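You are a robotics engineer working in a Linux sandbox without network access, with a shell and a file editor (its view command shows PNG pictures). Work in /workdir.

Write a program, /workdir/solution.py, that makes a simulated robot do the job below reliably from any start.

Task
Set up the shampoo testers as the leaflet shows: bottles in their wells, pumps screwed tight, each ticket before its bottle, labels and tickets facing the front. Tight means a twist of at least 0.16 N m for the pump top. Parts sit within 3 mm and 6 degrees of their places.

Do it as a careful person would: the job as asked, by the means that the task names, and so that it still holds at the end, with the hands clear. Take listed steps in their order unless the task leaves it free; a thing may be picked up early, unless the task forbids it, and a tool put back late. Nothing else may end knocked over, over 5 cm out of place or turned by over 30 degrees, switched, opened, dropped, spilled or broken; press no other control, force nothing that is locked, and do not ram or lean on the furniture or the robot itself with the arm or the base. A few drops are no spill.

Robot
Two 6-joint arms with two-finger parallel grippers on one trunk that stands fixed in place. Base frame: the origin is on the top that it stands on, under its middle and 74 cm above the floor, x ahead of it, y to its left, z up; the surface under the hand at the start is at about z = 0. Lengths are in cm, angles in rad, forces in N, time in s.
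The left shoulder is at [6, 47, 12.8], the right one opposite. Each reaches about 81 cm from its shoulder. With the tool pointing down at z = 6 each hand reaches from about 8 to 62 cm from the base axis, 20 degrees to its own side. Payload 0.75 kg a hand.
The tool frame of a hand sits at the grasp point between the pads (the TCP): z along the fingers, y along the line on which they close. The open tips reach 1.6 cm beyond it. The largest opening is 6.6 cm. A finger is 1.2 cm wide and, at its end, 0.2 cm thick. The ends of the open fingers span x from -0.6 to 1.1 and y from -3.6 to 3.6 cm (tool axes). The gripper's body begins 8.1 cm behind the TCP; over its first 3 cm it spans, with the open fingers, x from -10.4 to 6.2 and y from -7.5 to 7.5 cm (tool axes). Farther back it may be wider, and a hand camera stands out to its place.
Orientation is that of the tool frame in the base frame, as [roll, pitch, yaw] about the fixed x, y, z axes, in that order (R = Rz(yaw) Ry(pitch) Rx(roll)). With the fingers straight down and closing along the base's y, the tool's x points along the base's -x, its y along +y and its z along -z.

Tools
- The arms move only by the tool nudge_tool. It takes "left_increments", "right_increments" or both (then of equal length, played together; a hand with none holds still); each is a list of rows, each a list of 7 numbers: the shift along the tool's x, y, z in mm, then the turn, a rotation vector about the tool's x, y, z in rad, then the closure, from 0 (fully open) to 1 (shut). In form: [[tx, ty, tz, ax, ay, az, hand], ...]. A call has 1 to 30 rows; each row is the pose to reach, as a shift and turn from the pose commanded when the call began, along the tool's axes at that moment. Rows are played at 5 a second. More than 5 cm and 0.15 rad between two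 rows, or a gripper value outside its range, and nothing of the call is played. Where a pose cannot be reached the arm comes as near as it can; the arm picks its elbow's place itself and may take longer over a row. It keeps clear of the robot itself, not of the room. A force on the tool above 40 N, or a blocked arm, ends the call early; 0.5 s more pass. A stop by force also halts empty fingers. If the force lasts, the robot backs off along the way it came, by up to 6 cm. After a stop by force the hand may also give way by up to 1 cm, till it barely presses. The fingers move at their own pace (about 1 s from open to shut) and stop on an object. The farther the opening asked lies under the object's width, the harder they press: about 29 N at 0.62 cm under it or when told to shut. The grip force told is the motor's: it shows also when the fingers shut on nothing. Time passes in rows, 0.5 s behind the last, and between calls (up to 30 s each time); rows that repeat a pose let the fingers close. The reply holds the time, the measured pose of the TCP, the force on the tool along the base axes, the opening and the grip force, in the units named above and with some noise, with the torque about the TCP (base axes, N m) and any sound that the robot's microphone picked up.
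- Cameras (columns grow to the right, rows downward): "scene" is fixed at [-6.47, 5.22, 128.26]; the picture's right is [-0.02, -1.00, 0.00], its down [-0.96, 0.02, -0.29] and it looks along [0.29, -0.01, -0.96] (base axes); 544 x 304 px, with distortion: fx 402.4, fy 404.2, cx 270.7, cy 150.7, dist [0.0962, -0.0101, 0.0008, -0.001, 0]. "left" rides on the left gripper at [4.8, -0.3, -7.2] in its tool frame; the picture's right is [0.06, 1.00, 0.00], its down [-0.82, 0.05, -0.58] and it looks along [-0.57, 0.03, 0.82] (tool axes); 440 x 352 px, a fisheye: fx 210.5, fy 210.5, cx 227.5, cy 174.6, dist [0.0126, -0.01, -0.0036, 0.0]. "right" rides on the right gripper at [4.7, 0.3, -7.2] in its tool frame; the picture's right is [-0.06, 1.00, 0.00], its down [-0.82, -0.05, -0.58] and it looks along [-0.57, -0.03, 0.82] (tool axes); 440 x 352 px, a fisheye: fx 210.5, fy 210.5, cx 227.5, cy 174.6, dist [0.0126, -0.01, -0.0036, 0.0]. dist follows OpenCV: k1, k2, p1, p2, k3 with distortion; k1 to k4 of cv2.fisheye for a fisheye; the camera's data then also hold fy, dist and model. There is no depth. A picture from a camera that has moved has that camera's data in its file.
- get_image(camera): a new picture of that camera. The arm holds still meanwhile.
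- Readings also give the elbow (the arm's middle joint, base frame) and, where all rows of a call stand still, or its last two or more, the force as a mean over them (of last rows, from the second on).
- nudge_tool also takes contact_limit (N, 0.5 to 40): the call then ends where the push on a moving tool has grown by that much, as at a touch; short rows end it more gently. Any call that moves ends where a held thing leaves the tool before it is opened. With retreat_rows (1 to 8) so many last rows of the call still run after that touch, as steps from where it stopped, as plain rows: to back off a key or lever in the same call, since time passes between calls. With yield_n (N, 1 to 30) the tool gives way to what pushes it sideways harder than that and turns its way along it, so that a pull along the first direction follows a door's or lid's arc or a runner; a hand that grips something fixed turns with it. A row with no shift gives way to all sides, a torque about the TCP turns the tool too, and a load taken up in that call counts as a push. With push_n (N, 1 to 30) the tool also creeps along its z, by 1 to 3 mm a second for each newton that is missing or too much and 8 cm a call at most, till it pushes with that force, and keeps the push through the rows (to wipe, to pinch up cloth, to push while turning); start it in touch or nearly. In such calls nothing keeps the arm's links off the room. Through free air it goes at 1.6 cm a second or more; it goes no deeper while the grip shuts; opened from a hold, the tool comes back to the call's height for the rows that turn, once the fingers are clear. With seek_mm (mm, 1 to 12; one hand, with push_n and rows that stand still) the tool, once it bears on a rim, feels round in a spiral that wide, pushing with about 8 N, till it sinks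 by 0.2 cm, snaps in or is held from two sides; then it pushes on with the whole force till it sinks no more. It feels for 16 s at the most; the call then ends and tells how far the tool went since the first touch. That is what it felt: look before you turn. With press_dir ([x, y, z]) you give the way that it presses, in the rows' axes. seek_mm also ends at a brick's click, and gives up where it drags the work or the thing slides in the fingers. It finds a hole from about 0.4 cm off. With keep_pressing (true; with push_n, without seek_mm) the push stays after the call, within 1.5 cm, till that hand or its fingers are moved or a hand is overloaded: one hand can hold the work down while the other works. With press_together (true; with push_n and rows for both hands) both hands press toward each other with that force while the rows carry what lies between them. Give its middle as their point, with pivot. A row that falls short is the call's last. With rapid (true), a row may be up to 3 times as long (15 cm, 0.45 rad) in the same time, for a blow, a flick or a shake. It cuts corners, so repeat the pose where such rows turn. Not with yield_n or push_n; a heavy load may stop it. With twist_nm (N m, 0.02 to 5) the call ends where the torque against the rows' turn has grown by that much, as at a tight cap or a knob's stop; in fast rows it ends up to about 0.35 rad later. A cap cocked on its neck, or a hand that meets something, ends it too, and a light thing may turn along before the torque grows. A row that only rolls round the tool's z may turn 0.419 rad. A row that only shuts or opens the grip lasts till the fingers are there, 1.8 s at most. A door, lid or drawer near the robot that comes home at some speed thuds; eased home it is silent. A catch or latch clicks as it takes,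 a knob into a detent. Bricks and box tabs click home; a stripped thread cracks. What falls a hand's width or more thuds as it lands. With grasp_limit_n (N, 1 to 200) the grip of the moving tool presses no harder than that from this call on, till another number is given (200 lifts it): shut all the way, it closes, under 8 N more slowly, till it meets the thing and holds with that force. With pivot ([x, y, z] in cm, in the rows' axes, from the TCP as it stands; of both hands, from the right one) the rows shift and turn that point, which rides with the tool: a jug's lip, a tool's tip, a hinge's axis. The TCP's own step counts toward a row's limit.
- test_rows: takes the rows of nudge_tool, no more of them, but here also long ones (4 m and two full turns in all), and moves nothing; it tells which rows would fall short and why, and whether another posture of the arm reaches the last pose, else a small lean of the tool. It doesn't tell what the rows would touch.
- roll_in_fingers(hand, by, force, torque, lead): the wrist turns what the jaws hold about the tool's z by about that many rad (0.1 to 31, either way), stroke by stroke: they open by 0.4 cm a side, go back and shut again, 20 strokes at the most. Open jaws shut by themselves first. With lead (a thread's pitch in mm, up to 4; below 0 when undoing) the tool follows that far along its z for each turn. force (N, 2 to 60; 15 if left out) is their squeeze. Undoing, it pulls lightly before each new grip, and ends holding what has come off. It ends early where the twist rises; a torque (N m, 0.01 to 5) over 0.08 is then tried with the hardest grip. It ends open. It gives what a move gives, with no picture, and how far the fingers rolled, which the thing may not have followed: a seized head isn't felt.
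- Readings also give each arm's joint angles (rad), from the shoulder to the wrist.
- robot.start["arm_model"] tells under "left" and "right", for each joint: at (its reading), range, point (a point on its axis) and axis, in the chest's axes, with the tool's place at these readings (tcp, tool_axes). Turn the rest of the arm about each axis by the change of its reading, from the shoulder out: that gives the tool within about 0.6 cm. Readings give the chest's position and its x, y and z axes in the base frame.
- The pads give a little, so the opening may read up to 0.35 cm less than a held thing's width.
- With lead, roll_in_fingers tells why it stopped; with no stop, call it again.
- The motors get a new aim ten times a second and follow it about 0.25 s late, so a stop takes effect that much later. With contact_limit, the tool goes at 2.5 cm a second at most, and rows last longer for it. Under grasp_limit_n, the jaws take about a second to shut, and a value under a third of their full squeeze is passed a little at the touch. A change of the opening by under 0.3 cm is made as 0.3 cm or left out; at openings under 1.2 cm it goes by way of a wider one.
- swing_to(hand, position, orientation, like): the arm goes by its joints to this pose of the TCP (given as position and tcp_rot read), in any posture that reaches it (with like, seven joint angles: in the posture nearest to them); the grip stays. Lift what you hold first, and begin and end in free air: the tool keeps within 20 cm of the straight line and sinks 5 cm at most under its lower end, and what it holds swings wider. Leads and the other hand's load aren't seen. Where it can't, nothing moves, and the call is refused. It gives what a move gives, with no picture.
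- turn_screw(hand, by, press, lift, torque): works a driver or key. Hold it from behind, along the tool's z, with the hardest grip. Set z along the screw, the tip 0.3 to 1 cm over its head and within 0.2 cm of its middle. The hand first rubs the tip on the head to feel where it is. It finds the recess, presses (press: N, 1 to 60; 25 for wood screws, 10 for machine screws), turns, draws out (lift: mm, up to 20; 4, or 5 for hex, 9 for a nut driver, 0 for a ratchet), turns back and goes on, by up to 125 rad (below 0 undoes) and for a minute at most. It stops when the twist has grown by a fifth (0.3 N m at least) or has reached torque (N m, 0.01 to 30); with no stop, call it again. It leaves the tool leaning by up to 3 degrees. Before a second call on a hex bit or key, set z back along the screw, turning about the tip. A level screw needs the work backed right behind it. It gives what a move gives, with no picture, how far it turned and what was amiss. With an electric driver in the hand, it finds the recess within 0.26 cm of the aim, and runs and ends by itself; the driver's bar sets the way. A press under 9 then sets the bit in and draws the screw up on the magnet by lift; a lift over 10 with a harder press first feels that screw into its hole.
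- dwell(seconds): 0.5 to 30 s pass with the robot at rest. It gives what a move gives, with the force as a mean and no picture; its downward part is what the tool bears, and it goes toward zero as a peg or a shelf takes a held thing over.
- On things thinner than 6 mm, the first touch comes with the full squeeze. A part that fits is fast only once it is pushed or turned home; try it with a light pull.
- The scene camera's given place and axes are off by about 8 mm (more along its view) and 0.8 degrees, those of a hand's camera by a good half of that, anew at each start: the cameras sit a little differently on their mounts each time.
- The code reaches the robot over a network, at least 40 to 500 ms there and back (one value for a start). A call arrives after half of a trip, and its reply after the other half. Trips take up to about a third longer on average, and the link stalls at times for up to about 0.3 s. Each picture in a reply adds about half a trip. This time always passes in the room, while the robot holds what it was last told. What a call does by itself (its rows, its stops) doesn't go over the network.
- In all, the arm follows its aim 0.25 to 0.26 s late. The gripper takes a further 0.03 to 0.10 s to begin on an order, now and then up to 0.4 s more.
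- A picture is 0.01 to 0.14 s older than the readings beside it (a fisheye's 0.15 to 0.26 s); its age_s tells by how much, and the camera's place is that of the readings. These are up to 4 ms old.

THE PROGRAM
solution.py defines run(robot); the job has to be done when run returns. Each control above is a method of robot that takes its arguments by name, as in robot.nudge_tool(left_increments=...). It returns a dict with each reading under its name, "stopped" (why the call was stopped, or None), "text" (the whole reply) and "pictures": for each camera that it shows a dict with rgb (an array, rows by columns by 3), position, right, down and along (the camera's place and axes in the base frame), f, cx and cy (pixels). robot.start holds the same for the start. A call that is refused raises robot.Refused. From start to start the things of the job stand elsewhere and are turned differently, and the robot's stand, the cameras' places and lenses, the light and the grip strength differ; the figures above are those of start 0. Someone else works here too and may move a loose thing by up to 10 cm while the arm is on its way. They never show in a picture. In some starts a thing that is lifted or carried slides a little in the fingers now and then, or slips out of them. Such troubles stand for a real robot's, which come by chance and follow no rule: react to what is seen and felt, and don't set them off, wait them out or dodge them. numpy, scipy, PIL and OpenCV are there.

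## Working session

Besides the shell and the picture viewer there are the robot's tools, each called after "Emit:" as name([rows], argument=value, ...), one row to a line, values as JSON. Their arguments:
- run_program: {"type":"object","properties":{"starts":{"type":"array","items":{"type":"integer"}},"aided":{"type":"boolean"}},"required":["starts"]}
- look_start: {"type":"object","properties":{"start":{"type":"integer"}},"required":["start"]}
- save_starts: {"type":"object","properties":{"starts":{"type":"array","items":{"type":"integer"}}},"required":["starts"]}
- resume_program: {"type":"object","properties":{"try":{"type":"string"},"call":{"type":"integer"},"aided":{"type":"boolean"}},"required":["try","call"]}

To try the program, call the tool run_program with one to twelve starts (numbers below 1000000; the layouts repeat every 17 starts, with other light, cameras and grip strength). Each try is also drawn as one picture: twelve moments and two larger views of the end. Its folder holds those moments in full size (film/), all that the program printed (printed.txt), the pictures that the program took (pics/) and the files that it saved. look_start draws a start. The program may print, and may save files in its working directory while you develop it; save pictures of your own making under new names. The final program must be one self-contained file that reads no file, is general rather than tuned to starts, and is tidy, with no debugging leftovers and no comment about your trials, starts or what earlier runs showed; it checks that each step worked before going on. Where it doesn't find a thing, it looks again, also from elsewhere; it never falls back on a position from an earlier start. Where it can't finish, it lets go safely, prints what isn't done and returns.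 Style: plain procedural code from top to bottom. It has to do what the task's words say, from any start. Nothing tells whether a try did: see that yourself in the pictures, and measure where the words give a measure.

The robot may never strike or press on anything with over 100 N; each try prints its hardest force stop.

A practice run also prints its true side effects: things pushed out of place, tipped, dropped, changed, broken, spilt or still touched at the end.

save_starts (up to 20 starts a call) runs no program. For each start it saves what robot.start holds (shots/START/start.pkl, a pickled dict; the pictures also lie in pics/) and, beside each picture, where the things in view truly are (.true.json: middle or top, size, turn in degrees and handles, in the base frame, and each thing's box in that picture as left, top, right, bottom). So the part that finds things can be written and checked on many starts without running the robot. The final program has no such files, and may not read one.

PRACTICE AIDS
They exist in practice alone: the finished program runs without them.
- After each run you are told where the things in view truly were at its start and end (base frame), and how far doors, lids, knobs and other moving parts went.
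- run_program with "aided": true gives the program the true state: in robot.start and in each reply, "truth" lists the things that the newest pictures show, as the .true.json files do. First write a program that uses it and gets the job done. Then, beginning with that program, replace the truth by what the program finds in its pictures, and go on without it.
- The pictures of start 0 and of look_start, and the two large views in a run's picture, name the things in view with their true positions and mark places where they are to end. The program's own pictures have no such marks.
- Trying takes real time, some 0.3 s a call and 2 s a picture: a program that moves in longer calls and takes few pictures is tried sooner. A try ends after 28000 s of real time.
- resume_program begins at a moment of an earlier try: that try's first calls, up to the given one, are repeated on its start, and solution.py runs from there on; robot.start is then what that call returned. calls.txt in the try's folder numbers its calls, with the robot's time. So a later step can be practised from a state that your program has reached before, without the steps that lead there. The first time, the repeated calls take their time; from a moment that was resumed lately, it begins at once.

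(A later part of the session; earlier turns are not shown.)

```bash
cd /workdir && cat src/l_handle.py src/m_screw.py src/z_run.py
```

```text
# ---------------------------------------------------------------- picking up and putting down

GRIP_FORCE = 20
INSIDE = {'bottle': 1.7, 'ticket': .9, 'pump': 1.2}
GRIP_PLAY = spread(.15, (2, 4, 2))
SEAT_PLAY = {'bottle': spread((.12, .12, .05), (.7, .7, 2.5)), 'pump': spread((.1, .1, .3), (1.5, 1.5, 4)),
             'ticket': spread((.12, .05, .05), (2, .7, 1))}


def grasp_pose(name, plan):
    """The pose of the tool for the planned grasp. A pump's roll plays no part in it."""
    T = place(name)
    if 'pump' in name:
        T = T @ pose(rz(yaw_of(inv(T) @ plan['start'])))
    return T @ plan['grasp']['T']


def back_off(robot, side, distance=APPROACH):
    slide(robot, side, place(side) @ shift(z=-distance))


def let_go(robot, side, opening):
    """Opens the fingers and draws the hand back. What it held has to be looked for again."""
    name = load_of(side)
    relax(robot, side)
    set_opening(robot, side, opening)
    if name:
        lose(name)
    back_off(robot, side)


def is_held(plan):
    side, width = plan['side'], plan['grasp']['width']
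    return not hands[side]['emptied'] and nodes[side + ' arm']['opening'] > max(width - .9, .06)


def close_in(robot, name, plan):
    """Brings the open fingers round the part by sight. Tells whether they got there."""
    side, planned = plan['side'], grasp_pose(name, plan)
    set_opening(robot, side, plan['grasp']['opening'])
    if not travel(robot, side, planned @ shift(z=-APPROACH)):
        return False
    for back, tolerance, least in ((2.6, .3, .47), (0, .16, .33)):
        if name not in look(robot, side, ['rest'] * (nodes[name]['parent'] == 'rest') + [name], least)['found']:
            lose(name)
        distance, angle = apart(planned, grasp_pose(name, plan))
        if (not is_known(name) or distance > 1 or angle > .2
                or not reach(robot, side, grasp_pose(name, plan) @ shift(z=-back), tolerance)):
            slide(robot, side, planned @ shift(z=-APPROACH))
            return False
    return True


def note_grip(name, side):
    """The part now moves with the hand. A ticket lies square in the middle between the fingers."""
    T = relative(name, side)
    A = adjoint(inv(T))
    attach(name, side, A @ GRIP_PLAY @ A.T)
    if 'ticket' in name:
        across = T[:3, abs(T[1, :3]).argmax()]
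        T = pose(turn(np.cross(across, [0, np.sign(across[1]), 0]))) @ T
        add_node(name, shift(y=-T[1, 3]) @ T, A @ spread((.15, .03, .15), (.3, 2, .3)) @ A.T, side, name)


def pick_up(robot, name, plan):
    """Tells whether the part is now in the hand and lifted."""
    side, grasp = plan['side'], plan['grasp']
    if not close_in(robot, name, plan):
        return False
    opening = set_opening(robot, side, 0, grasp_limit_n=GRIP_FORCE)[side + '_opening']
    note_grip(name, side)
    if abs(opening - grasp['width']) < .5 and is_held(plan):
        slide(robot, side, shift(z=LIFT[family(name)]) @ place(side))
        if is_held(plan):
            look(robot, side, [name], .4)
            return True
    let_go(robot, side, grasp['opening'])
    return False


def tool_over(name, plan, height):
    """The pose of the tool that holds the part this high over its next place.

    A pump keeps the planned roll of the hand, and on the top it levels itself."""
    T = shift(z=height) @ place(plan['support']) @ plan['to']
    if 'pump' in name:
        if not plan['support']:
            return T @ plan['grasp']['T']
        T = T @ pose(rz(yaw_of(plan['grasp']['T'] @ nodes[name]['T'])))
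    return T @ inv(nodes[name]['T'])


def height_over(name, plan):
    return (place(name) - place(plan['support']) @ plan['to'])[2, 3]


def look_at_load(robot, name, plan):
    """Looks at the held part and its next support. Returns which of them were seen.

    Of a ticket, the holding hand sees how it stands across its slot, the watching hand the rest."""
    side, support = plan['side'], plan['support']
    loosen(name, slack_of(name) / 16 if 'ticket' in name else spread(.05, 1))
    seen = set(look(robot, side, [name] + [support] * bool(support), .4)['found'])
    if plan['watched']:
        loosen(OTHER[side], spread(.2, .4))
        view = snapshot(robot, OTHER[side])
        if not (track(view, support, .4)['good'] and track(view, name, .4, slack_of(name))['good']):
            seen -= {name}
    return seen


def line_up(robot, name, plan, height):
    """Corrects the pose of the held part over its place. Tells whether it could do so by sight."""
    unseen = {name} if 'pump' in name else {name, plan['support']} - {None}
    for attempt in range(3):
        if is_held(plan) and (unseen or attempt < 2):
            unseen -= look_at_load(robot, name, plan)
            reach(robot, plan['side'], tool_over(name, plan, height + 1.5 * bool(unseen)), .1)
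    return is_held(plan) and not unseen


def lower(robot, name, plan, height):
    """Lowers the held part, aiming a little deeper. Tells whether it has come down that far."""
    if is_held(plan):
        slide(robot, plan['side'], tool_over(name, plan, height - .4), .7)
    return is_held(plan) and height_over(name, plan) < height + .45


def feel_in(robot, side):
    """Lets the held part feel for its hole while pressing lightly downwards."""
    relax(robot, side)
    down = place(side)[:3, :3].T @ [0, 0, -1]
    send(robot, side, [hands[side]['command']] * 3, push_n=6, seek_mm=3, press_dir=down.tolist())
    get_in_step(robot, side)


def insert(robot, name, plan):
    """Brings the held part from above into its well, slot or bottle. Tells whether it is in."""
    side, kind = plan['side'], family(name)
    for attempt in range(3):
        if not line_up(robot, name, plan, ENTRY[kind] - .4):
            break
        if kind != 'pump' or lower(robot, name, plan, 3.4) and line_up(robot, name, plan, 3):
            entered = lower(robot, name, plan, INSIDE[kind])
            if kind == 'ticket':
                look_at_load(robot, name, plan)
            elif attempt and is_held(plan) and not entered:
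                feel_in(robot, side)
            upright = kind != 'ticket' or abs(place(name)[2, 0]) < .08
            if is_held(plan) and upright and height_over(name, plan) < INSIDE[kind] + .45:
                return True
        if is_held(plan):
            slide(robot, side, tool_over(name, plan, ENTRY[kind]), 1)
    return False


def put_down(robot, name, plan):
    """Carries the held part to its next place and lets go. Tells whether that went through."""
    side, kind, support = plan['side'], family(name), plan['support']
    upright = kind == 'bottle' and place(name)[2, 2] > .9
    if not any(is_held(plan) and travel(robot, side, tool_over(name, plan, height), upright=upright)
               for height in ((ENTRY[kind] + 2, ENTRY[kind]) if support else (LIFT[kind],))):
        return False
    plan = dict(plan, watched=kind == 'ticket' and watch_ticket(robot, OTHER[side], name))
    if not (insert(robot, name, plan) if support else
            kind == 'pump' or line_up(robot, name, plan, LIFT[kind] - .4)):
        return False
    lower(robot, name, plan, 0)
    relax(robot, side)
    set_opening(robot, side, plan['grasp']['opening'])
    T = plan['to']
    if kind == 'pump' and support:
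        T = flat_pose(0, 0, yaw_of(relative(name, support)), T[2, 3] + .25)
        belief['screwed'][support] = 0
        belief['tight'].discard(support)
    add_node(name, T, SEAT_PLAY[kind], support, nodes[name]['kind'])
    back_off(robot, side)
    seen = look(robot, OTHER[side] if plan['watched'] else side, [name], .45)['found']
    if not seen and not look_closely(robot, name, []):
        lose(name)
    elif nodes[name]['kind'] == 'pump axis' and not study(robot, name, []):
        lose(name)
    return True


def put_aside(robot, name, plan):
    """Puts the held part down wherever the arm can. Tells whether it did."""
    side, support = plan['side'], 'rest' if 'ticket' in name else None
    grasp, room = dict(plan['grasp'], T=inv(nodes[name]['T'])), obstacles(side)
    places = (X for X in resting_places(name, room) if ease_at(side, name, grasp, X, 3.6, room) > .3)
    return any(put_down(robot, name, dict(plan, grasp=grasp, support=support, to=inv(place(support)) @ X))
               for X in islice(places, 3))


def move(robot, name, plan):
    """One planned move. If the part cannot be put down as planned, it goes back or aside."""
    side, grasp = plan['side'], plan['grasp']
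    back = dict(plan, support=nodes[name]['parent'], to=nodes[name]['T'])
    if not pick_up(robot, name, plan):
        belief['failed'].append((side, plan['start'] @ grasp['T']))
    elif not put_down(robot, name, plan):
        if is_held(plan):
            belief['failed'].append((side, place(plan['support']) @ plan['to'] @ grasp['T']))
        if is_held(plan) and (put_down(robot, name, back) or put_aside(robot, name, plan)):
            recheck_fixtures(views_round(robot, place('stand')[:3, 3], 3, 33))
        else:
            let_go(robot, side, grasp['opening'])


def is_in_place(name, support, goal):
    if nodes[name]['parent'] != support:
        return False
    T = nodes[name]['T']
    if 'pump' in name:
        return norm(T[:2, 3]) < .9 and T[2, 3] < goal[2, 3] + 1.3 and T[2, 2] > .97
    distance, angle = apart(T, goal)
    return distance < .5 and angle < rad(8)


def put_in_place(robot, name, support, goals):
    """Brings a part to one of the goals, given in the frame of its support. Tells whether it did."""
    for _ in range(10):
        if not locate(robot, name):
            return False
        if is_in_place(name, support, goals[0]):
            return True
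        on_other_bottle = 'pump' in name and nodes[name]['parent'] not in (None, support)
        plan = not on_other_bottle and plan_move(name, support, goals)
        if not plan:
            return False
        move(robot, name, plan)
    return is_known(name) and is_in_place(name, support, goals[0])


# ---------------------------------------------------------------- screwing the pumps on
# The fingers take the collar from above, with the nozzle between them. Turns count clockwise.

SEATED, THREAD = 9.8, 4 * np.pi
COLLAR_GRIP, OVER_NOZZLE = 2.1, 3.8
ROLL_RANGE, LONGEST_ROLL, BENT_ELBOW = 2.65, 3.3, .56
BINDING, TIGHT = .13, .22


def over_pump(side, pump, height, roll):
    """The tool on the pump's axis with this roll of the wrist; it leans if it has to."""
    point = place(pump)[:3, 3] + [0, 0, COLLAR_GRIP + height]
    axis = unit(np.cross([0, 0, 1], SHOULDER[side] - point))
    for lean in rad(np.arange(0, 18, .25)):
        q = joints_for(side, pose(turn(lean * axis) @ DOWN, point))
        if q[2] > BENT_ELBOW:
            break
    q[5] = MIRROR[side] * roll
    return forward(side, q) @ nodes[side]['T']


def roll_of(side):
    return MIRROR[side] * true_joints(side)[5]


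def grip_roll(side, pump):
    """The roll that has the nozzle between the fingers and leaves the most room to turn."""
    x, y = (inv(over_pump(side, pump, 0, 0)) @ place(pump))[:2, 1]
    return max((np.arctan2(y, x) + ROLL_RANGE + .15) % np.pi - .15, 0) - ROLL_RANGE


def turn_pump(pump, angle):
    turn_node(pump, -angle, 'pump')
    bottle = nodes[pump]['parent']
    belief['screwed'][bottle] = belief['screwed'].get(bottle, 0) + angle


def see_nozzle(robot, side, pump):
    """From straight above, the nozzle shows white on the dark stand. Tells whether it did."""
    poses = sorted(viewpoints(side, apply(place(pump), [0, 0, 3]), 18, 6),
                   key=lambda T: norm(inverse(side, T) - true_joints(side)))
    if not any(travel(robot, side, T) for T in poses[:4]):
        return False
    nodes[pump]['kind'] = 'pump axis'
    view = look(robot, side, [nodes[pump]['parent'], pump], .45)
    angles = rad(np.arange(-180, 180, 3))
    nozzle = apply(front_face(0), patch_of((-.25, .25), 3.1, (1.9, 2.6)))
    rays = np.array([apply(place(pump) @ pose(rz(-a)), nozzle) for a in angles])
    white = sample(view['image'].min(2), pixels(view, rays)).mean(1)
    best = angles[white.argmax()]
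    elsewhere = white[abs(wrap(angles - best)) > .5].max()
    belief['nz'] = (white.max(), elsewhere, np.degrees(best))
    seen = len(view['found']) == 2 and white.max() > 1.3 * elsewhere
    turn_pump(pump, best * seen)
    return seen


def grip_collar(robot, side, pump):
    """Tells whether the fingers have come down round the pump and hold its collar."""
    roll = grip_roll(side, pump)
    if not travel(robot, side, over_pump(side, pump, OVER_NOZZLE, roll)):
        return False
    look(robot, side, [nodes[pump]['parent'], pump], .45)
    if all(reach(robot, side, over_pump(side, pump, height, roll), tolerance)
           for height, tolerance in ((OVER_NOZZLE - .6, .4), (0, .18))):
        reply = set_opening(robot, side, 0, grasp_limit_n=200)
        if abs(reply[side + '_opening'] - 2 * COLLAR_RADIUS) < .35:
            return True
    leave_collar(robot, side, pump)
    return False


def leave_collar(robot, side, pump):
    relax(robot, side)
    set_opening(robot, side, FULL_OPENING)
    loosen(pump, spread((.05, .05, .2), 1))
    loosen(nodes[pump]['parent'], spread((.1, .1, FIXED), (.5, .5, 3)))
    slide(robot, side, over_pump(side, pump, OVER_NOZZLE, roll_of(side)))


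def roll_hand(robot, side, angle, speed, twist):
    """Turns the hand about its own axis, bearing down a little. Tells whether the twist rose."""
    T = forward(side, true_joints(side))
    path = [inverse(side, shift(z=-.1 * a) @ T @ pose(rz(a))) for a in np.linspace(0, angle, 12)]
    return bool(play(robot, side, path, speed, driven=0, twist_nm=twist)['stopped'])


def centre_pump(robot, side, pump):
    """A gripped pump that stands cocked on the neck is brought over its middle and down."""
    bottle = nodes[pump]['parent']
    miss = apply(place(bottle), [0, 0, SEATED]) - place(pump)[:3, 3]
    if norm(miss[:2]) > .3 and miss[2] < -.3:
        slide(robot, side, shift(*miss[:2], .1) @ place(side), .5)
        slide(robot, side, shift(z=miss[2] - .3) @ place(side), .5)
        feel_in(robot, side)
        T = flat_pose(0, 0, yaw_of(nodes[pump]['T']), SEATED + .15)
        add_node(pump, T, SEAT_PLAY['pump'], bottle, 'pump')


def screw(robot, side, pump):
    """One stroke: briskly till the thread binds, then slowly. Tells whether it ended tight."""
    start = roll_of(side)
    tight = (roll_hand(robot, side, min(ROLL_RANGE - .2 - start, LONGEST_ROLL), 4.2, BINDING)
             and roll_hand(robot, side, np.clip(ROLL_RANGE - roll_of(side), 0, 1.2), 1.5, TIGHT)
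             and belief['screwed'][nodes[pump]['parent']] + roll_of(side) - start > THREAD - 1.5)
    turn_pump(pump, roll_of(side) - start)
    return tight


def square_up(robot, side, pump):
    """Screwing turns the bottle in its well; it is turned back by the pump, which takes no force."""
    bottle = nodes[pump]['parent']
    for _ in range(3):
        loosen(bottle, spread((.05, .05, FIXED), (.5, .5, 3)))
        look(robot, side, [bottle], .45)
        askew = yaw_of(nodes[bottle]['T'])
        if abs(askew) < rad(1.2):
            break
        roll_hand(robot, side, np.clip(askew, -.12, .12), .8, BINDING)
        turn_node(bottle, -np.clip(askew, -.12, .12), bottle)


def tighten(robot, pump):
    """Screws a seated pump tight and leaves its bottle square. Tells whether both are so."""
    side = min(MIRROR, key=lambda s: norm(SHOULDER[s] - place(pump)[:3, 3]))
    bottle, misses = nodes[pump]['parent'], 0
    set_opening(robot, side, FULL_OPENING)
    for _ in range(14):
        if not see_nozzle(robot, side, pump):
            misses += 1
            if misses == 3:
                break
        elif bottle in belief['tight'] and abs(yaw_of(nodes[bottle]['T'])) < rad(3):
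            return True
        elif grip_collar(robot, side, pump):
            centre_pump(robot, side, pump)
            if bottle in belief['tight'] or screw(robot, side, pump):
                belief['tight'].add(bottle)
                square_up(robot, side, pump)
            leave_collar(robot, side, pump)
    lose(pump)
    return False


# ---------------------------------------------------------------- the job

def free_pumps(robot, columns):
    """While the wells are empty, pumps that lie awkwardly are laid in the open."""
    for pump, x in zip(PUMPS, columns.values()):
        for _ in range(3):
            goals = turned(shift(x, WELL_Y, WELL_FLOOR + SEATED), 15)
            plan = locate(robot, pump) and plan_move(pump, 'stand', goals)
            if not plan or plan['final']:
                break
            move(robot, pump, plan)


def fit_pump(robot, bottle):
    """Puts a pump on the bottle, unless it has one. Returns that pump, or None."""
    def rank(pump):
        parent = nodes.get(pump, {}).get('parent')
        return (parent != bottle) + (parent not in (None, bottle))

    for pump in sorted(PUMPS, key=rank):
        if put_in_place(robot, pump, bottle, turned(shift(z=SEATED), 15)):
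            return pump
    return None


def do_steps(robot, columns):
    """Works through the leaflet's steps. Returns the first that could not be done, or None."""
    for hue, x in columns.items():
        if not put_in_place(robot, hue + ' bottle', 'stand', [shift(x, WELL_Y, WELL_FLOOR)]):
            return f'putting the {hue} bottle into its well'
    for hue in columns:
        pump = fit_pump(robot, hue + ' bottle')
        if not pump:
            return f'putting a pump on the {hue} bottle'
        if not tighten(robot, pump):
            return f'screwing the pump of the {hue} bottle tight'
    for hue, x in columns.items():
        if not put_in_place(robot, hue + ' ticket', 'stand', [shift(x, SLOT_Y, SLOT_FLOOR)]):
            return f'putting the {hue} ticket into its slot'
    return None


def inspect(robot):
    """Looks at the bottles and tickets once more; one that does not show counts as lost."""
    for name in filter(is_known, COLOURED):
        views = []
        loosen(name, spread(.05, 1))
        if not any(look_closely(robot, name, views) for _ in range(3)):
            lose(name)


def set_up_testers(robot):
    """Does the job, checks it and mends what is amiss. Returns what is left undone, or None."""
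    for side in MIRROR:
        get_in_step(robot, side)
        park(robot, side)
    order = explore(robot)
    if not order:
        return 'finding the stand and reading the leaflet'
    columns = {hue: (k - 1) * WELL_PITCH for k, hue in enumerate(order)}
    free_pumps(robot, columns)
    undone = do_steps(robot, columns)
    for _ in range(2):
        inspect(robot)
        undone = do_steps(robot, columns)
        if not undone:
            break
    return undone


def run(robot):
    begin_belief(robot.start)
    begin_hands(robot.start)
    belief['clutter'] = unseen_room(12)
    undone = set_up_testers(robot)
    for side in MIRROR:
        park(robot, side)
    print(f'Not done: {undone}, and all later steps.' if undone else 'The testers are set up.')
```

```bash
cd /workdir && cat harness.py e20.py lib.py tmp/sol_full.py solution.py; cat rl.sh mv.py showlog.py
```

```text
"""dev only: tracing, view log, checkpoints round the clean sources"""
import lib, pickle, time, functools, traceback
from lib import *
from dbg import truth_kind
np.set_printoptions(linewidth=200,suppress=True,precision=2)
LOG=[]; SETTLES=[]; S=dict(depth=0,robot=None)
class Counter:
    def __init__(s,robot,n=0): s.r=robot; s.n=n; s.start=robot.start; s.Refused=robot.Refused; s.truth={}; S['robot']=s
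    def __getattr__(s,k):
        f=getattr(s.r,k)
        def g(**kw):
            out=f(**kw); s.n+=1
            if out.get('truth'): s.truth=out['truth']
            if out.get('stopped') and 'torque grew' not in out['stopped']: say('STOP',k,out['stopped'])
            for l in out['text'].split('\n'):
                if 'sound' in l or 'heard' in l or 'seek' in l or 'felt' in l: say('TEXT',l)
            return out
        return g
def say(*a): print(f"{S['robot'].n:4d} {belief.get('reply',{}).get('clock',0):5.0f} "+' '*S['depth'],*a,flush=True)
def brief(x):
    if isinstance(x,str): return x
    if isinstance(x,(bool,np.bool_)) or x is None: return str(x)
    if isinstance(x,(float,np.floating,int)): return f'{x:.2f}'
    if isinstance(x,tuple) and all(isinstance(y,str) for y in x): return str(x)
    if isinstance(x,dict) and 'grasp' in x:
        G=x['grasp']['T']; return f"<{x['side']} tilt{np.degrees(np.arccos(-G[2,2])):.0f} w{x['grasp']['width']:.1f} c{x['cost']:.1f} {'final' if x['final'] else x['to'][:2,3]}>"
    return ''
def trace(name,before=True,args=True):
    f=getattr(lib,name)
    @functools.wraps(f)
    def g(*a,**k):
        text=name+' '+' '.join(filter(None,map(brief,a if args else a[:2])))
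        if before: say(text); S['depth']+=1
        t=time.process_time()
        try: r=f(*a,**k)
        finally:
            if before: S['depth']-=1
        t=time.process_time()-t
        if not before or r is False or r is None and name=='plan_move': say(text if not before else name,'->',brief(r),f'({t:.0f}s)' if t>3 and not before else '')
        return r
    setattr(lib,name,g)
def true_rel(name,to='stand'):
    T={}
    for t in S['robot'].truth or []:
        k=truth_kind(t)
        if k and k!='pump': R=rz(rad(t['yaw'])); T[k]=(pose(R,t['centre']),t['tilt'],t['foot_top_z'])
    if name in T and to in T:
        X=inv(T[to][0])@T[name][0]; return f"true[{X[0,3]:.2f} {X[1,3]:.2f} foot{T[name][2][0]} yaw{np.degrees(yaw_of(X)):.0f} tilt{T[name][1]}]"
    return ''
_track=lib.track
def track_(view,name,*a,**k):
    before=relative(name,nodes[name]['parent']); fit=_track(view,name,*a,**k); d=pose_step(inv(before)@relative(name,nodes[name]['parent']))
    view.setdefault('log',[]).append(f"{name[:8]}:{fit['quality']*100:.0f}/{fit['amount']:.0f}"+('' if fit['good'] else '!')+(f"~{norm(d[:3]):.1f},{np.degrees(norm(d[3:])):.0f}" if norm(d[:3])>.15 or norm(d[3:])>.04 else ''))
    return fit
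lib.track=track_
_look=lib.look
def look_(robot,side,names,*a,**k):
    v=_look(robot,side,names,*a,**k); LOG.append(dict(h=side,pic={k:v[k] for k in('rgb','f','fy','cx','cy','dist','model')},pose=v['pose'],tag=str(robot.n),objs=surroundings(),mask=v['mask']))
    n=names[0] if names else None; extra=''
    if n and is_known(n) and nodes[n]['parent'] not in (None,'rest'):
        to=nodes[n]['parent'] if 'pump' in n and 'bottle' in nodes[n]['parent'] else 'stand'; X=relative(n,to)
        if norm(X[:2,3])<16: extra=f"est[{X[0,3]:.2f} {X[1,3]:.2f} {X[2,3]:.2f} yaw{np.degrees(yaw_of(X)):.0f} tilt{np.degrees(np.arccos(min(X[2,2],1))):.0f}] "+true_rel(n)
    say(f'look#{len(LOG)-1}',*v.get('log',[]),extra); return v
lib.look=look_
_settle=lib.settle
def settle_(robot,side,T,*a,**k):
    n=robot.n; e=_settle(robot,side,T,*a,**k); SETTLES.append((e,robot.n-n,true_joints(side)[2]))
    if e>.25: say(f'settle {e:.2f}',pose_step(inv(T)@place(side))[:3])
    return e
lib.settle=settle_
def st(side,tag=''):
    r=belief['reply']; say(tag,'p',place(side)[:3,3],'F',np.array(r[side+'_force']),'M',np.array(r[side+'_wrist_torque']),'open',r[side+'_opening'],'g',r[side+'_gripper_force'])
def checkpoint(tag,**extra):
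    pickle.dump((S['robot'].n,nodes,belief,hands,extra),open(f'cp_{tag}.pkl','wb')); say('checkpoint',tag)
def restore(robot,path):
    n,a,b,c,extra=pickle.load(open(path,'rb')); nodes.clear(); nodes.update(a); belief.clear(); belief.update(b); hands.clear(); hands.update(c); [h.setdefault('emptied',False) for h in hands.values()]; [belief.setdefault(k,v) for k,v in dict(failed=[],screwed={},tight=set()).items()]; robot.n=n; return extra
MOVES=[]
_send=lib.send
def send_(robot,side,commands,**o):
    import inspect as insp
    e=dict(n=robot.n,side=side,before=nodes[side+' arm']['read'].copy(),last=inverse(side,hands[side]['command']),cmd=[inverse(side,T) for T in commands],way=hands[side]['way'].copy(),bias=hands[side]['bias'].copy(),o=o,who=[f.function for f in insp.stack()[1:5]],load=load_of(side))
    r=_send(robot,side,commands,**o); e.update(after=inverse(side,reading(r,side)),stopped=r['stopped'],F=r[side+'_force'],sag=sag(side,true_joints(side))); MOVES.append(e); return r
lib.send=send_
def save(): A=np.array(SETTLES+[(0,0,0)]); print('settles',len(A),'err pct',np.percentile(A[:,0],[50,75,90,100]),'calls',A[:,1].mean().round(1),{s:(hands[s]['friction']*1000).round() for s in hands}); pickle.dump(LOG,open('log.pkl','wb')); pickle.dump(MOVES,open('moves.pkl','wb'))
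for n in ('explore','pick_up','put_down','put_in_place','study','let_go','feel_in','tighten','put_aside','inspect','free_pumps'):
    if hasattr(lib,n): trace(n)
for n in ('plan_move','lose','find','read_leaflet','recheck_fixtures'): trace(n,False)
_ff=lib.find_fallen
def ff_(views,name,area):
    t=time.process_time(); _ff(views,name,area); say('find_fallen',name,is_known(name),f"{belief['ff']:.2f}",*([place(name)[:3,3],place(name)[:3,2]] if is_known(name) else []),f'({time.process_time()-t:.0f}s)')
lib.find_fallen=ff_
for n in ('insert','locate'): pass
_lower=lib.lower
def lower_(robot,name,plan,h):
    r=_lower(robot,name,plan,h); say(f'lower {h} ->',r,f'{height_over(name,plan):.2f}','Fz',belief['reply'][plan['side']+'_force'][2]); return r
lib.lower=lower_
_roll=lib.roll_hand
def roll_(robot,side,angle,speed,twist):
    q=roll_of(side); r=_roll(robot,side,angle,speed,twist); R=belief['reply']; say(f"roll {angle:.2f}@{twist:.2f} did {roll_of(side)-q:.2f} {r} z{place(side)[2,3]:.2f} Mz{R[side+'_wrist_torque'][2]} open{R[side+'_opening']} g{R[side+'_gripper_force']}"); return r
lib.roll_hand=roll_
_sn=lib.see_nozzle
def sn_(robot,side,pump):
    r=_sn(robot,side,pump); T=nodes[pump]['T']; say('see_nozzle',r,np.array(belief.get('nz')),T[:3,3],f'yaw{np.degrees(yaw_of(T)):.0f} sum{belief["screwed"].get(nodes[pump]["parent"],0):.1f}',true_pump(pump)); return r
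lib.see_nozzle=sn_
def true_pump(name):
    p=place(name)[:3,3]; c=[t for t in S['robot'].truth or [] if truth_kind(t)=='pump' and norm(np.array(t['centre'][:2])-p[:2])<2.5]
    s=[t for t in S['robot'].truth or [] if truth_kind(t)=='stand']
    return f"true[yaw{(c[0]['yaw']-s[0]['yaw']+180)%360-180:.0f} top{c[0]['foot_top_z'][1]} tilt{c[0]['tilt']}]" if c and s else ''
_go=lib.go_to
def go_(robot,side,T,**k):
    r=_go(robot,side,T,**k)
    e=apart(place(side),T)[0]
    if r and e>.6: say(f'go_to off {e:.2f}',pose_step(inv(T)@place(side))[:3])
    if not r: say('go_to failed',side,T[:3,3],'q',joints_for(side,T))
    return r
lib.go_to=go_

def verdict(robot):
    robot.get_image(camera='scene'); T={}; pumps=[]
    for t in robot.truth or []:
        k=truth_kind(t)
        if k=='pump': pumps.append(t)
        elif k: T[k]=t
    if 'stand' not in T: return
    B=inv(flat_pose(*T['stand']['centre'][:2],rad(T['stand']['yaw']))); ok=True; out=[]
    for k,h in enumerate(('fig','olive','almond')):
        for part,goal in ((' bottle',[(k-1)*9.5,1.75,6.1]),(' ticket',[(k-1)*9.5,-4.65,4.2])):
            t=T.get(h+part)
            if not t: ok=False; out.append(h+part+' unseen'); continue
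            d=norm(apply(B,t['centre'])-goal); y=(t['yaw']-T['stand']['yaw']+180)%360-180
            good=d<.33 and abs(y)<5.5 and t['tilt']<5.5; ok&=good; out.append(f"{h[0]}{part[1]} {d:.1f}/{y:.0f}/{t['tilt']}"+'!'*(not good))
        top=[p['foot_top_z'][1] for p in pumps if norm(apply(B,p['centre'])[:2]-[(k-1)*9.5,1.75])<1.3]
        good=bool(top) and 13.2<top[0]<13.46; ok&=good; out.append(f"{h[0]}p {top[0] if top else None}"+'!'*(not good))
    print('VERDICT','OK' if ok else 'FAIL',f"{belief['reply']['clock']:.0f}s {robot.n} calls",' '.join(out))
def main(robot,f,n=0):
    robot=Counter(robot,n)
    try: f(robot)
    except Exception: traceback.print_exc(file=__import__('sys').stdout)
    try: verdict(robot)
    finally: save(); print('\n'*1500)

def auto_checkpoint(name):
    f=getattr(lib,name)
    def g(robot,*a,**k):
        pickle.dump((robot.n,nodes,belief,hands,{}),open(f'cp_{robot.n}.pkl','wb')); return f(robot,*a,**k)
    setattr(lib,name,g)
for n in ('put_in_place','tighten','move'): auto_checkpoint(n)
def resume(path):
    def f(robot):
        restore(robot,path); say('resumed',lib.do_steps(robot,dict(fig=-9.5,olive=0,almond=9.5)))
        for side in MIRROR: park(robot,side)
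    return f
def tickets_only(path):
    def f(robot):
        restore(robot,path)
        for rnd in range(2):
            for k,h in enumerate(HUES): say('->',lib.put_in_place(robot,h+' ticket','stand',[shift((k-1)*9.5,SLOT_Y,SLOT_FLOOR)]))
            if not rnd: lib.inspect(robot)
        for side in MIRROR: park(robot,side)
    return f
trace('watch_ticket',False)

_lal=lib.look_at_load; _snap=lib.snapshot
def snap_(robot,camera): S['view']=_snap(robot,camera); return S['view']
lib.snapshot=snap_
def lal_(robot,name,plan):
    r=_lal(robot,name,plan)
    if plan['watched']:
        v=S['view']; LOG.append(dict(h=v['camera'],pic={k:v[k] for k in('rgb','f','fy','cx','cy','dist','model')},pose=v['pose'],tag=str(robot.n),objs=surroundings(),mask=v['mask'])); X=relative(name,'stand')
        say(f'look#{len(LOG)-1} W',*v.get('log',[]),f"est[{X[0,3]:.2f} {X[1,3]:.2f} {X[2,3]:.2f} yaw{np.degrees(yaw_of(X)):.0f} tilt{np.degrees(np.arccos(min(X[2,2],1))):.0f}] "+true_rel(name))
    return r
lib.look_at_load=lal_
"""ticket entry experiment"""
import harness, lib
from harness import *
def zigzag(robot,name,plan,off,amp,n,top,bottom,speed):
    side=plan['side']; across=place(plan['support'])[:3,1]
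    poses=[shift(*across*(off+amp*(-1)**k))@tool_over(name,plan,h) for k,h in enumerate(np.linspace(top,bottom,n))]
    poses+=[shift(*across*off)@tool_over(name,plan,h) for h in (bottom-.1,)]
    play(robot,side,[true_joints(side)]+[joints_for(side,T) for T in poses],speed)
def f(robot):
    begin_belief(robot.start); begin_hands(robot.start); belief['clutter']=unseen_room(12)
    for side in MIRROR: get_in_step(robot,side); park(robot,side)
    views=survey(robot); lib.find(views,'stand'); [lib.find(views,n) for n in FIXTURES[1:]+COLOURED]; lib.find(views,PUMPS[0]); map_clutter(views)
    for n in COLOURED[3:]: confirm(robot,n,views,[find,find])
    del views[:]
    rng=np.random.default_rng(1); res=[]
    for k,h in enumerate(HUES):
        name=h+' ticket'
        if not is_known(name): continue
        plan=lib.plan_move(name,'stand',[shift((k-1)*9.5,SLOT_Y,SLOT_FLOOR)]); side=plan['side']
        if not plan['final'] or not lib.pick_up(robot,name,plan): continue
        travel(robot,side,tool_over(name,plan,4.5)); plan['watched']=lib.watch_ticket(robot,OTHER[side],name); across=place('stand')[:3,1]
        lib.look_at_load(robot,name,plan)
        for variant,off in (('straight',0),('zig',0),('zig',.2),('straight',0),('zig',-.2),('fast',0),('fast',.2),('fast',-.2)):
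            reach(robot,side,tool_over(name,plan,2.3),.1); lib.look_at_load(robot,name,plan); reach(robot,side,tool_over(name,plan,2.3),.1)
            if variant=='straight': slide(robot,side,tool_over(name,plan,1),.7)
            elif variant=='zig': zigzag(robot,name,plan,off,.35,9,2.0,1.1,.15)
            else: zigzag(robot,name,plan,off,.4,9,2.0,1.1,.3)
            X=relative(name,'stand'); hh=height_over(name,plan)
            say('TRIAL',variant,off,f"h {hh:.2f} dx {X[0,3]-plan['to'][0,3]:.2f} dy {X[1,3]-SLOT_Y:.2f} Fz {belief['reply'][side+'_force'][2]}"); res.append(f'{variant[0]}{off:+.1f}:{hh:.2f}')
            robot.get_image(camera='scene'); say('   ',true_rel(name))
            slide(robot,side,shift(z=2.4-hh)@place(side),1)
        lib.put_down(robot,name,plan); res.append('\n')
    print('RES',*res)
import glob as _g
for _f in sorted(_g.glob('/workdir/src/*.py')): exec(compile(open(_f).read(),_f,'exec'))
import sys; sys.path.insert(0,'/workdir')
import harness, lib
def run(robot):
    harness.main(robot, lib.run)
import sys; sys.path.insert(0,'/workdir')
import harness, e20
harness.verdict=lambda r:None
def run(robot): harness.main(robot, e20.f)
#!/bin/bash
# rl.sh RUN from to [all]
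if [ -n "$4" ]; then F='settles'; else F='look#'; fi
grep -v '^$' runs/$1/printed.txt | awk -v a=$2 -v b=$3 '$1>=a && $1<=b' | grep -v "$F" | sed -E 's/^ *([0-9]+) +[0-9]+ /\1/' | cut -c1-${W:-160}
import sys,pickle,numpy as np
from lib import *
np.set_printoptions(linewidth=200,suppress=True,precision=0)
M=pickle.load(open('runs/'+sys.argv[1]+'/moves.pkl','rb')); a,b=int(sys.argv[2]),int(sys.argv[3])
for e in M:
    if a<=e['n']<=b:
        s=e['side']; P=lambda q: np.round(forward(s,q)[:3,3],2).tolist()
        print(e['n'],s[0],e['who'][1:3],len(e['cmd']),'cmd',P(e['cmd'][-1]),'got',P(e['after']),'dq',(e['after']-e['cmd'][-1]-e['sag'])*1000,'way',e['way'],'b',e['bias']*1000,'F',np.array(e['F']),(e['stopped'] or '')[:20], 'q',np.round(e['after'],2).tolist() if len(sys.argv)>4 else '')
from dbg import *
import sys
L=pickle.load(open(sys.argv[1]+'/log.pkl','rb')); idx=eval(sys.argv[2]); cols=int(sys.argv[3]); sc=float(sys.argv[4])
crop=eval(sys.argv[5]) if len(sys.argv)>5 else None
ims=[]
for i in idx:
    e=L[i]; v=dict(e['pic'],pose=e['pose'],mask=np.ones_like(e['mask'])); im=overlay(v,e['objs'] if len(sys.argv)<7 else [],sc)
    if crop: im=im[int(crop[1]*sc):int(crop[3]*sc),int(crop[0]*sc):int(crop[2]*sc)].copy()
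    ims.append(im)
sheet(ims,cols,1,labels=[f"{i} {L[i]['h']} {L[i]['tag']}" for i in idx])
```

```bash
cd /workdir && cp -r src tmp/src_ctx9a && for s in 53 56 59 60; do echo "== $s"; grep -A1 TRIAL runs/046_start$s/printed.txt | grep -v '^--' | sed -E 's/^ *[0-9]+ +[0-9]+ +//' | paste - - | sed -E 's/TRIAL //; s/true//; s/\t/ /' | cut -c1-110 | grep -E 'straight'; done
```

```text
== 53
straight 0 h 0.99 dx -0.11 dy 0.01 Fz 1.7 [-9.47 -4.57 foot2.5 yaw0 tilt1]
straight 0 h 1.54 dx -0.17 dy 0.14 Fz 13.2 [-9.46 -4.47 foot3.0 yaw0 tilt2]
== 56
straight 0 h 0.96 dx -0.14 dy -0.03 Fz 2.0 [-9.44 -4.63 foot2.5 yaw-0 tilt0]
straight 0 h 0.99 dx -0.10 dy 0.04 Fz 1.7 [-9.42 -4.53 foot2.5 yaw-0 tilt1]
straight 0 h 1.62 dx -0.04 dy 0.01 Fz 12.3 [0.15 -4.67 foot3.2 yaw-0 tilt0]
straight 0 h 1.61 dx -0.06 dy -0.05 Fz 12.3 [0.15 -4.67 foot3.3 yaw-0 tilt0]
straight 0 h 0.73 dx -0.11 dy 0.04 Fz 2.7 [9.44 -4.66 foot2.3 yaw-0 tilt1]
straight 0 h 1.02 dx -0.08 dy -0.02 Fz 2.2 [9.44 -4.66 foot2.6 yaw-0 tilt0]
== 59
straight 0 h 0.85 dx -0.16 dy 0.03 Fz 0.0 [-9.43 -4.50 foot2.4 yaw-0 tilt0]
straight 0 h 1.57 dx -0.14 dy 0.12 Fz 14.7 [-9.43 -4.50 foot3.2 yaw-1 tilt1]
straight 0 h 0.97 dx -0.21 dy 0.08 Fz 1.4 [0.01 -4.52 foot2.6 yaw-0 tilt1]
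straight 0 h 1.62 dx 0.23 dy 0.12 Fz 11.6 [0.50 -4.56 foot3.2 yaw-0 tilt2]
straight 0 h 1.02 dx -0.10 dy -0.01 Fz 2.2 [9.43 -4.64 foot2.5 yaw-0 tilt0]
straight 0 h 1.08 dx 0.03 dy 0.01 Fz 1.8 [9.53 -4.65 foot2.5 yaw-0 tilt0]
== 60
straight 0 h 1.02 dx -0.05 dy 0.04 Fz 1.6 [-9.41 -4.58 foot2.5 yaw1 tilt0]
straight 0 h 1.06 dx -0.08 dy 0.06 Fz 1.9 [-9.41 -4.58 foot2.5 yaw1 tilt1]
straight 0 h 0.97 dx -0.05 dy -0.03 Fz 1.6 [0.06 -4.63 foot2.5 yaw1 tilt1]
straight 0 h 1.03 dx -0.15 dy 0.08 Fz 2.2 [0.05 -4.53 foot2.5 yaw0 tilt3]
straight 0 h 1.10 dx -0.02 dy 0.06 Fz 2.3 [9.52 -4.47 foot2.6 yaw1 tilt1]
straight 0 h 0.89 dx -0.03 dy -0.02 Fz 1.5 [9.53 -4.57 foot2.4 yaw1 tilt1]
```

```bash
cd /workdir && W=190 ./rl.sh 046_start53 100 260 all | head -90
```

```text
102 look#12 fig tick:56/35 stand:85/153 est[-9.40 -4.68 3.92 yaw-0 tilt0] true[-9.27 -4.58 foot3.8 yaw1 tilt1]
104 look#13 W stand:92/284 fig tick:78/41 est[-9.42 -4.70 3.93 yaw-0 tilt0] true[-9.27 -4.68 foot3.8 yaw1 tilt1]
107 TRIAL zig 0.2 h 1.69 dx 0.03 dy 0.22 Fz 7.8
108     true[-9.36 -4.38 foot3.3 yaw0 tilt2]
113 look#14 fig tick:65/35 stand:89/154 est[-9.45 -4.64 3.89 yaw-0 tilt0] true[-9.27 -4.58 foot3.8 yaw1 tilt1]
115 look#15 W stand:95/284 fig tick:79/40 est[-9.48 -4.65 3.91 yaw-0 tilt0] true[-9.37 -4.58 foot3.8 yaw1 tilt1]
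117 TRIAL straight 0 h 1.54 dx -0.17 dy 0.14 Fz 13.2
118     true[-9.46 -4.47 foot3.0 yaw0 tilt2]
126 look#16 fig tick:48/35 stand:86/154 est[-9.50 -4.71 3.81 yaw-0 tilt0] true[-9.27 -4.68 foot3.7 yaw1 tilt2]
128 look#17 W stand:94/276 fig tick:77/41 est[-9.38 -4.72 3.74 yaw-0 tilt1] true[-9.27 -4.68 foot3.7 yaw1 tilt2]
131 TRIAL zig -0.2 h 1.54 dx -0.09 dy 0.01 Fz 5.2
132     true[-9.47 -4.57 foot3.1 yaw1 tilt1]
136 look#18 fig tick:45/33 stand:94/153 est[-9.44 -4.56 3.90 yaw-0 tilt0] true[-9.26 -4.48 foot3.9 yaw0 tilt0]
138 look#19 W stand:95/283 fig tick:76/41 est[-9.38 -4.54 3.98 yaw-0 tilt0] true[-9.26 -4.48 foot3.9 yaw0 tilt0]
140 TRIAL fast 0 h 1.63 dx -0.06 dy 0.10 Fz 7.2
141     true[-9.47 -4.57 foot3.1 yaw0 tilt1]
146 look#20 fig tick:59/33 stand:86/154 est[-9.41 -4.67 3.93 yaw-0 tilt0] true[-9.27 -4.58 foot3.9 yaw1 tilt0]
148 look#21 W stand:93/285 fig tick:76/40 est[-9.43 -4.65 3.98 yaw-0 tilt0] true[-9.27 -4.58 foot3.9 yaw1 tilt1]
150 TRIAL fast 0.2 h 1.72 dx -0.01 dy 0.20 Fz 7.6
151     true[-9.36 -4.48 foot3.2 yaw1 tilt2]
155 look#22 fig tick:49/34 stand:84/152 est[-9.57 -4.71 3.90 yaw-0 tilt0] true[-9.37 -4.68 foot3.8 yaw0 tilt1]
157 look#23 W stand:94/286 fig tick:77/40 est[-9.52 -4.73 3.88 yaw-0 tilt1] true[-9.47 -4.67 foot3.8 yaw0 tilt1]
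164 TRIAL fast -0.2 h 0.97 dx -0.07 dy -0.05 Fz -0.5
165     true[-9.47 -4.57 foot2.5 yaw1 tilt0]
166 put_down fig ticket <left tilt0 w0.3 c0.0 final>
169  watch_ticket right fig ticket -> True 
171  look#24 fig tick:45/33 stand:96/154 est[-9.45 -4.61 6.15 yaw0 tilt0] true[-9.37 -4.58 foot6.1 yaw1 tilt0]
173  look#25 W stand:94/236 fig tick:76/29 est[-9.55 -4.63 6.15 yaw0 tilt0] true[-9.37 -4.58 foot6.1 yaw1 tilt0]
178  look#26 fig tick:39/35! stand:88/152 est[-9.46 -4.72 3.64 yaw-0 tilt0] true[-9.27 -4.68 foot3.6 yaw1 tilt0]
180  look#27 W stand:94/227 fig tick:58/26 est[-9.51 -4.73 3.61 yaw0 tilt0] true[-9.27 -4.68 foot3.6 yaw1 tilt0]
182  lower 0.9 -> True 1.29 Fz 15.2
184  look#28 fig tick:14/16! stand:86/142 est[-9.72 -4.58 2.82 yaw0 tilt0] true[-9.27 -4.58 foot2.5 yaw1 tilt9]
186  look#29 W stand:93/219 fig tick:62/16~0.8,9 est[-8.97 -4.58 2.59 yaw0 tilt9] true[-9.27 -4.58 foot2.5 yaw1 tilt10]
189  look#30 fig tick:23/30! stand:93/138 est[-9.58 -4.66 4.16 yaw0 tilt0] true[-9.37 -4.58 foot4.5 yaw1 tilt1]
191  look#31 W stand:93/227 fig tick:72/26~0.3,1 est[-9.66 -4.67 4.50 yaw0 tilt2] true[-9.37 -4.58 foot4.5 yaw1 tilt1]
195  look#32 fig tick:33/29! stand:98/147 est[-9.43 -4.65 5.24 yaw0 tilt0] true[-9.27 -4.58 foot5.1 yaw0 tilt3]
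197  look#33 W stand:91/235 fig tick:74/26 est[-9.43 -4.66 5.30 yaw0 tilt1] true[-9.27 -4.58 foot5.1 yaw1 tilt3]
202  look#34 fig tick:28/29! stand:96/145 est[-9.48 -4.67 5.23 yaw0 tilt0] true[-9.27 -4.58 foot5.1 yaw1 tilt2]
204  look#35 W stand:91/235 fig tick:75/26 est[-9.39 -4.66 5.29 yaw0 tilt1] true[-9.27 -4.58 foot5.1 yaw1 tilt2]
210  settle 0.28 [ 0.09 -0.11  0.22]
210 put_down -> False 
210 plan_move olive ticket stand -> <left tilt0 w0.3 c0.0 final> 
210 pick_up olive ticket <left tilt0 w0.3 c0.0 final>
215  look#36 stand:57/163! rest:92/63 olive ti:30/7! 
215  lose olive ticket -> None 
216 pick_up -> False 
216 plan_move almond ticket stand -> <left tilt0 w0.3 c0.0 final> 
216 pick_up almond ticket <left tilt0 w0.3 c0.0 final>
220  look#37 rest:95/75 almond t:67/15 
223  look#38 rest:94/64 almond t:64/3! 
223  lose almond ticket -> None 
224 pick_up -> False 
```

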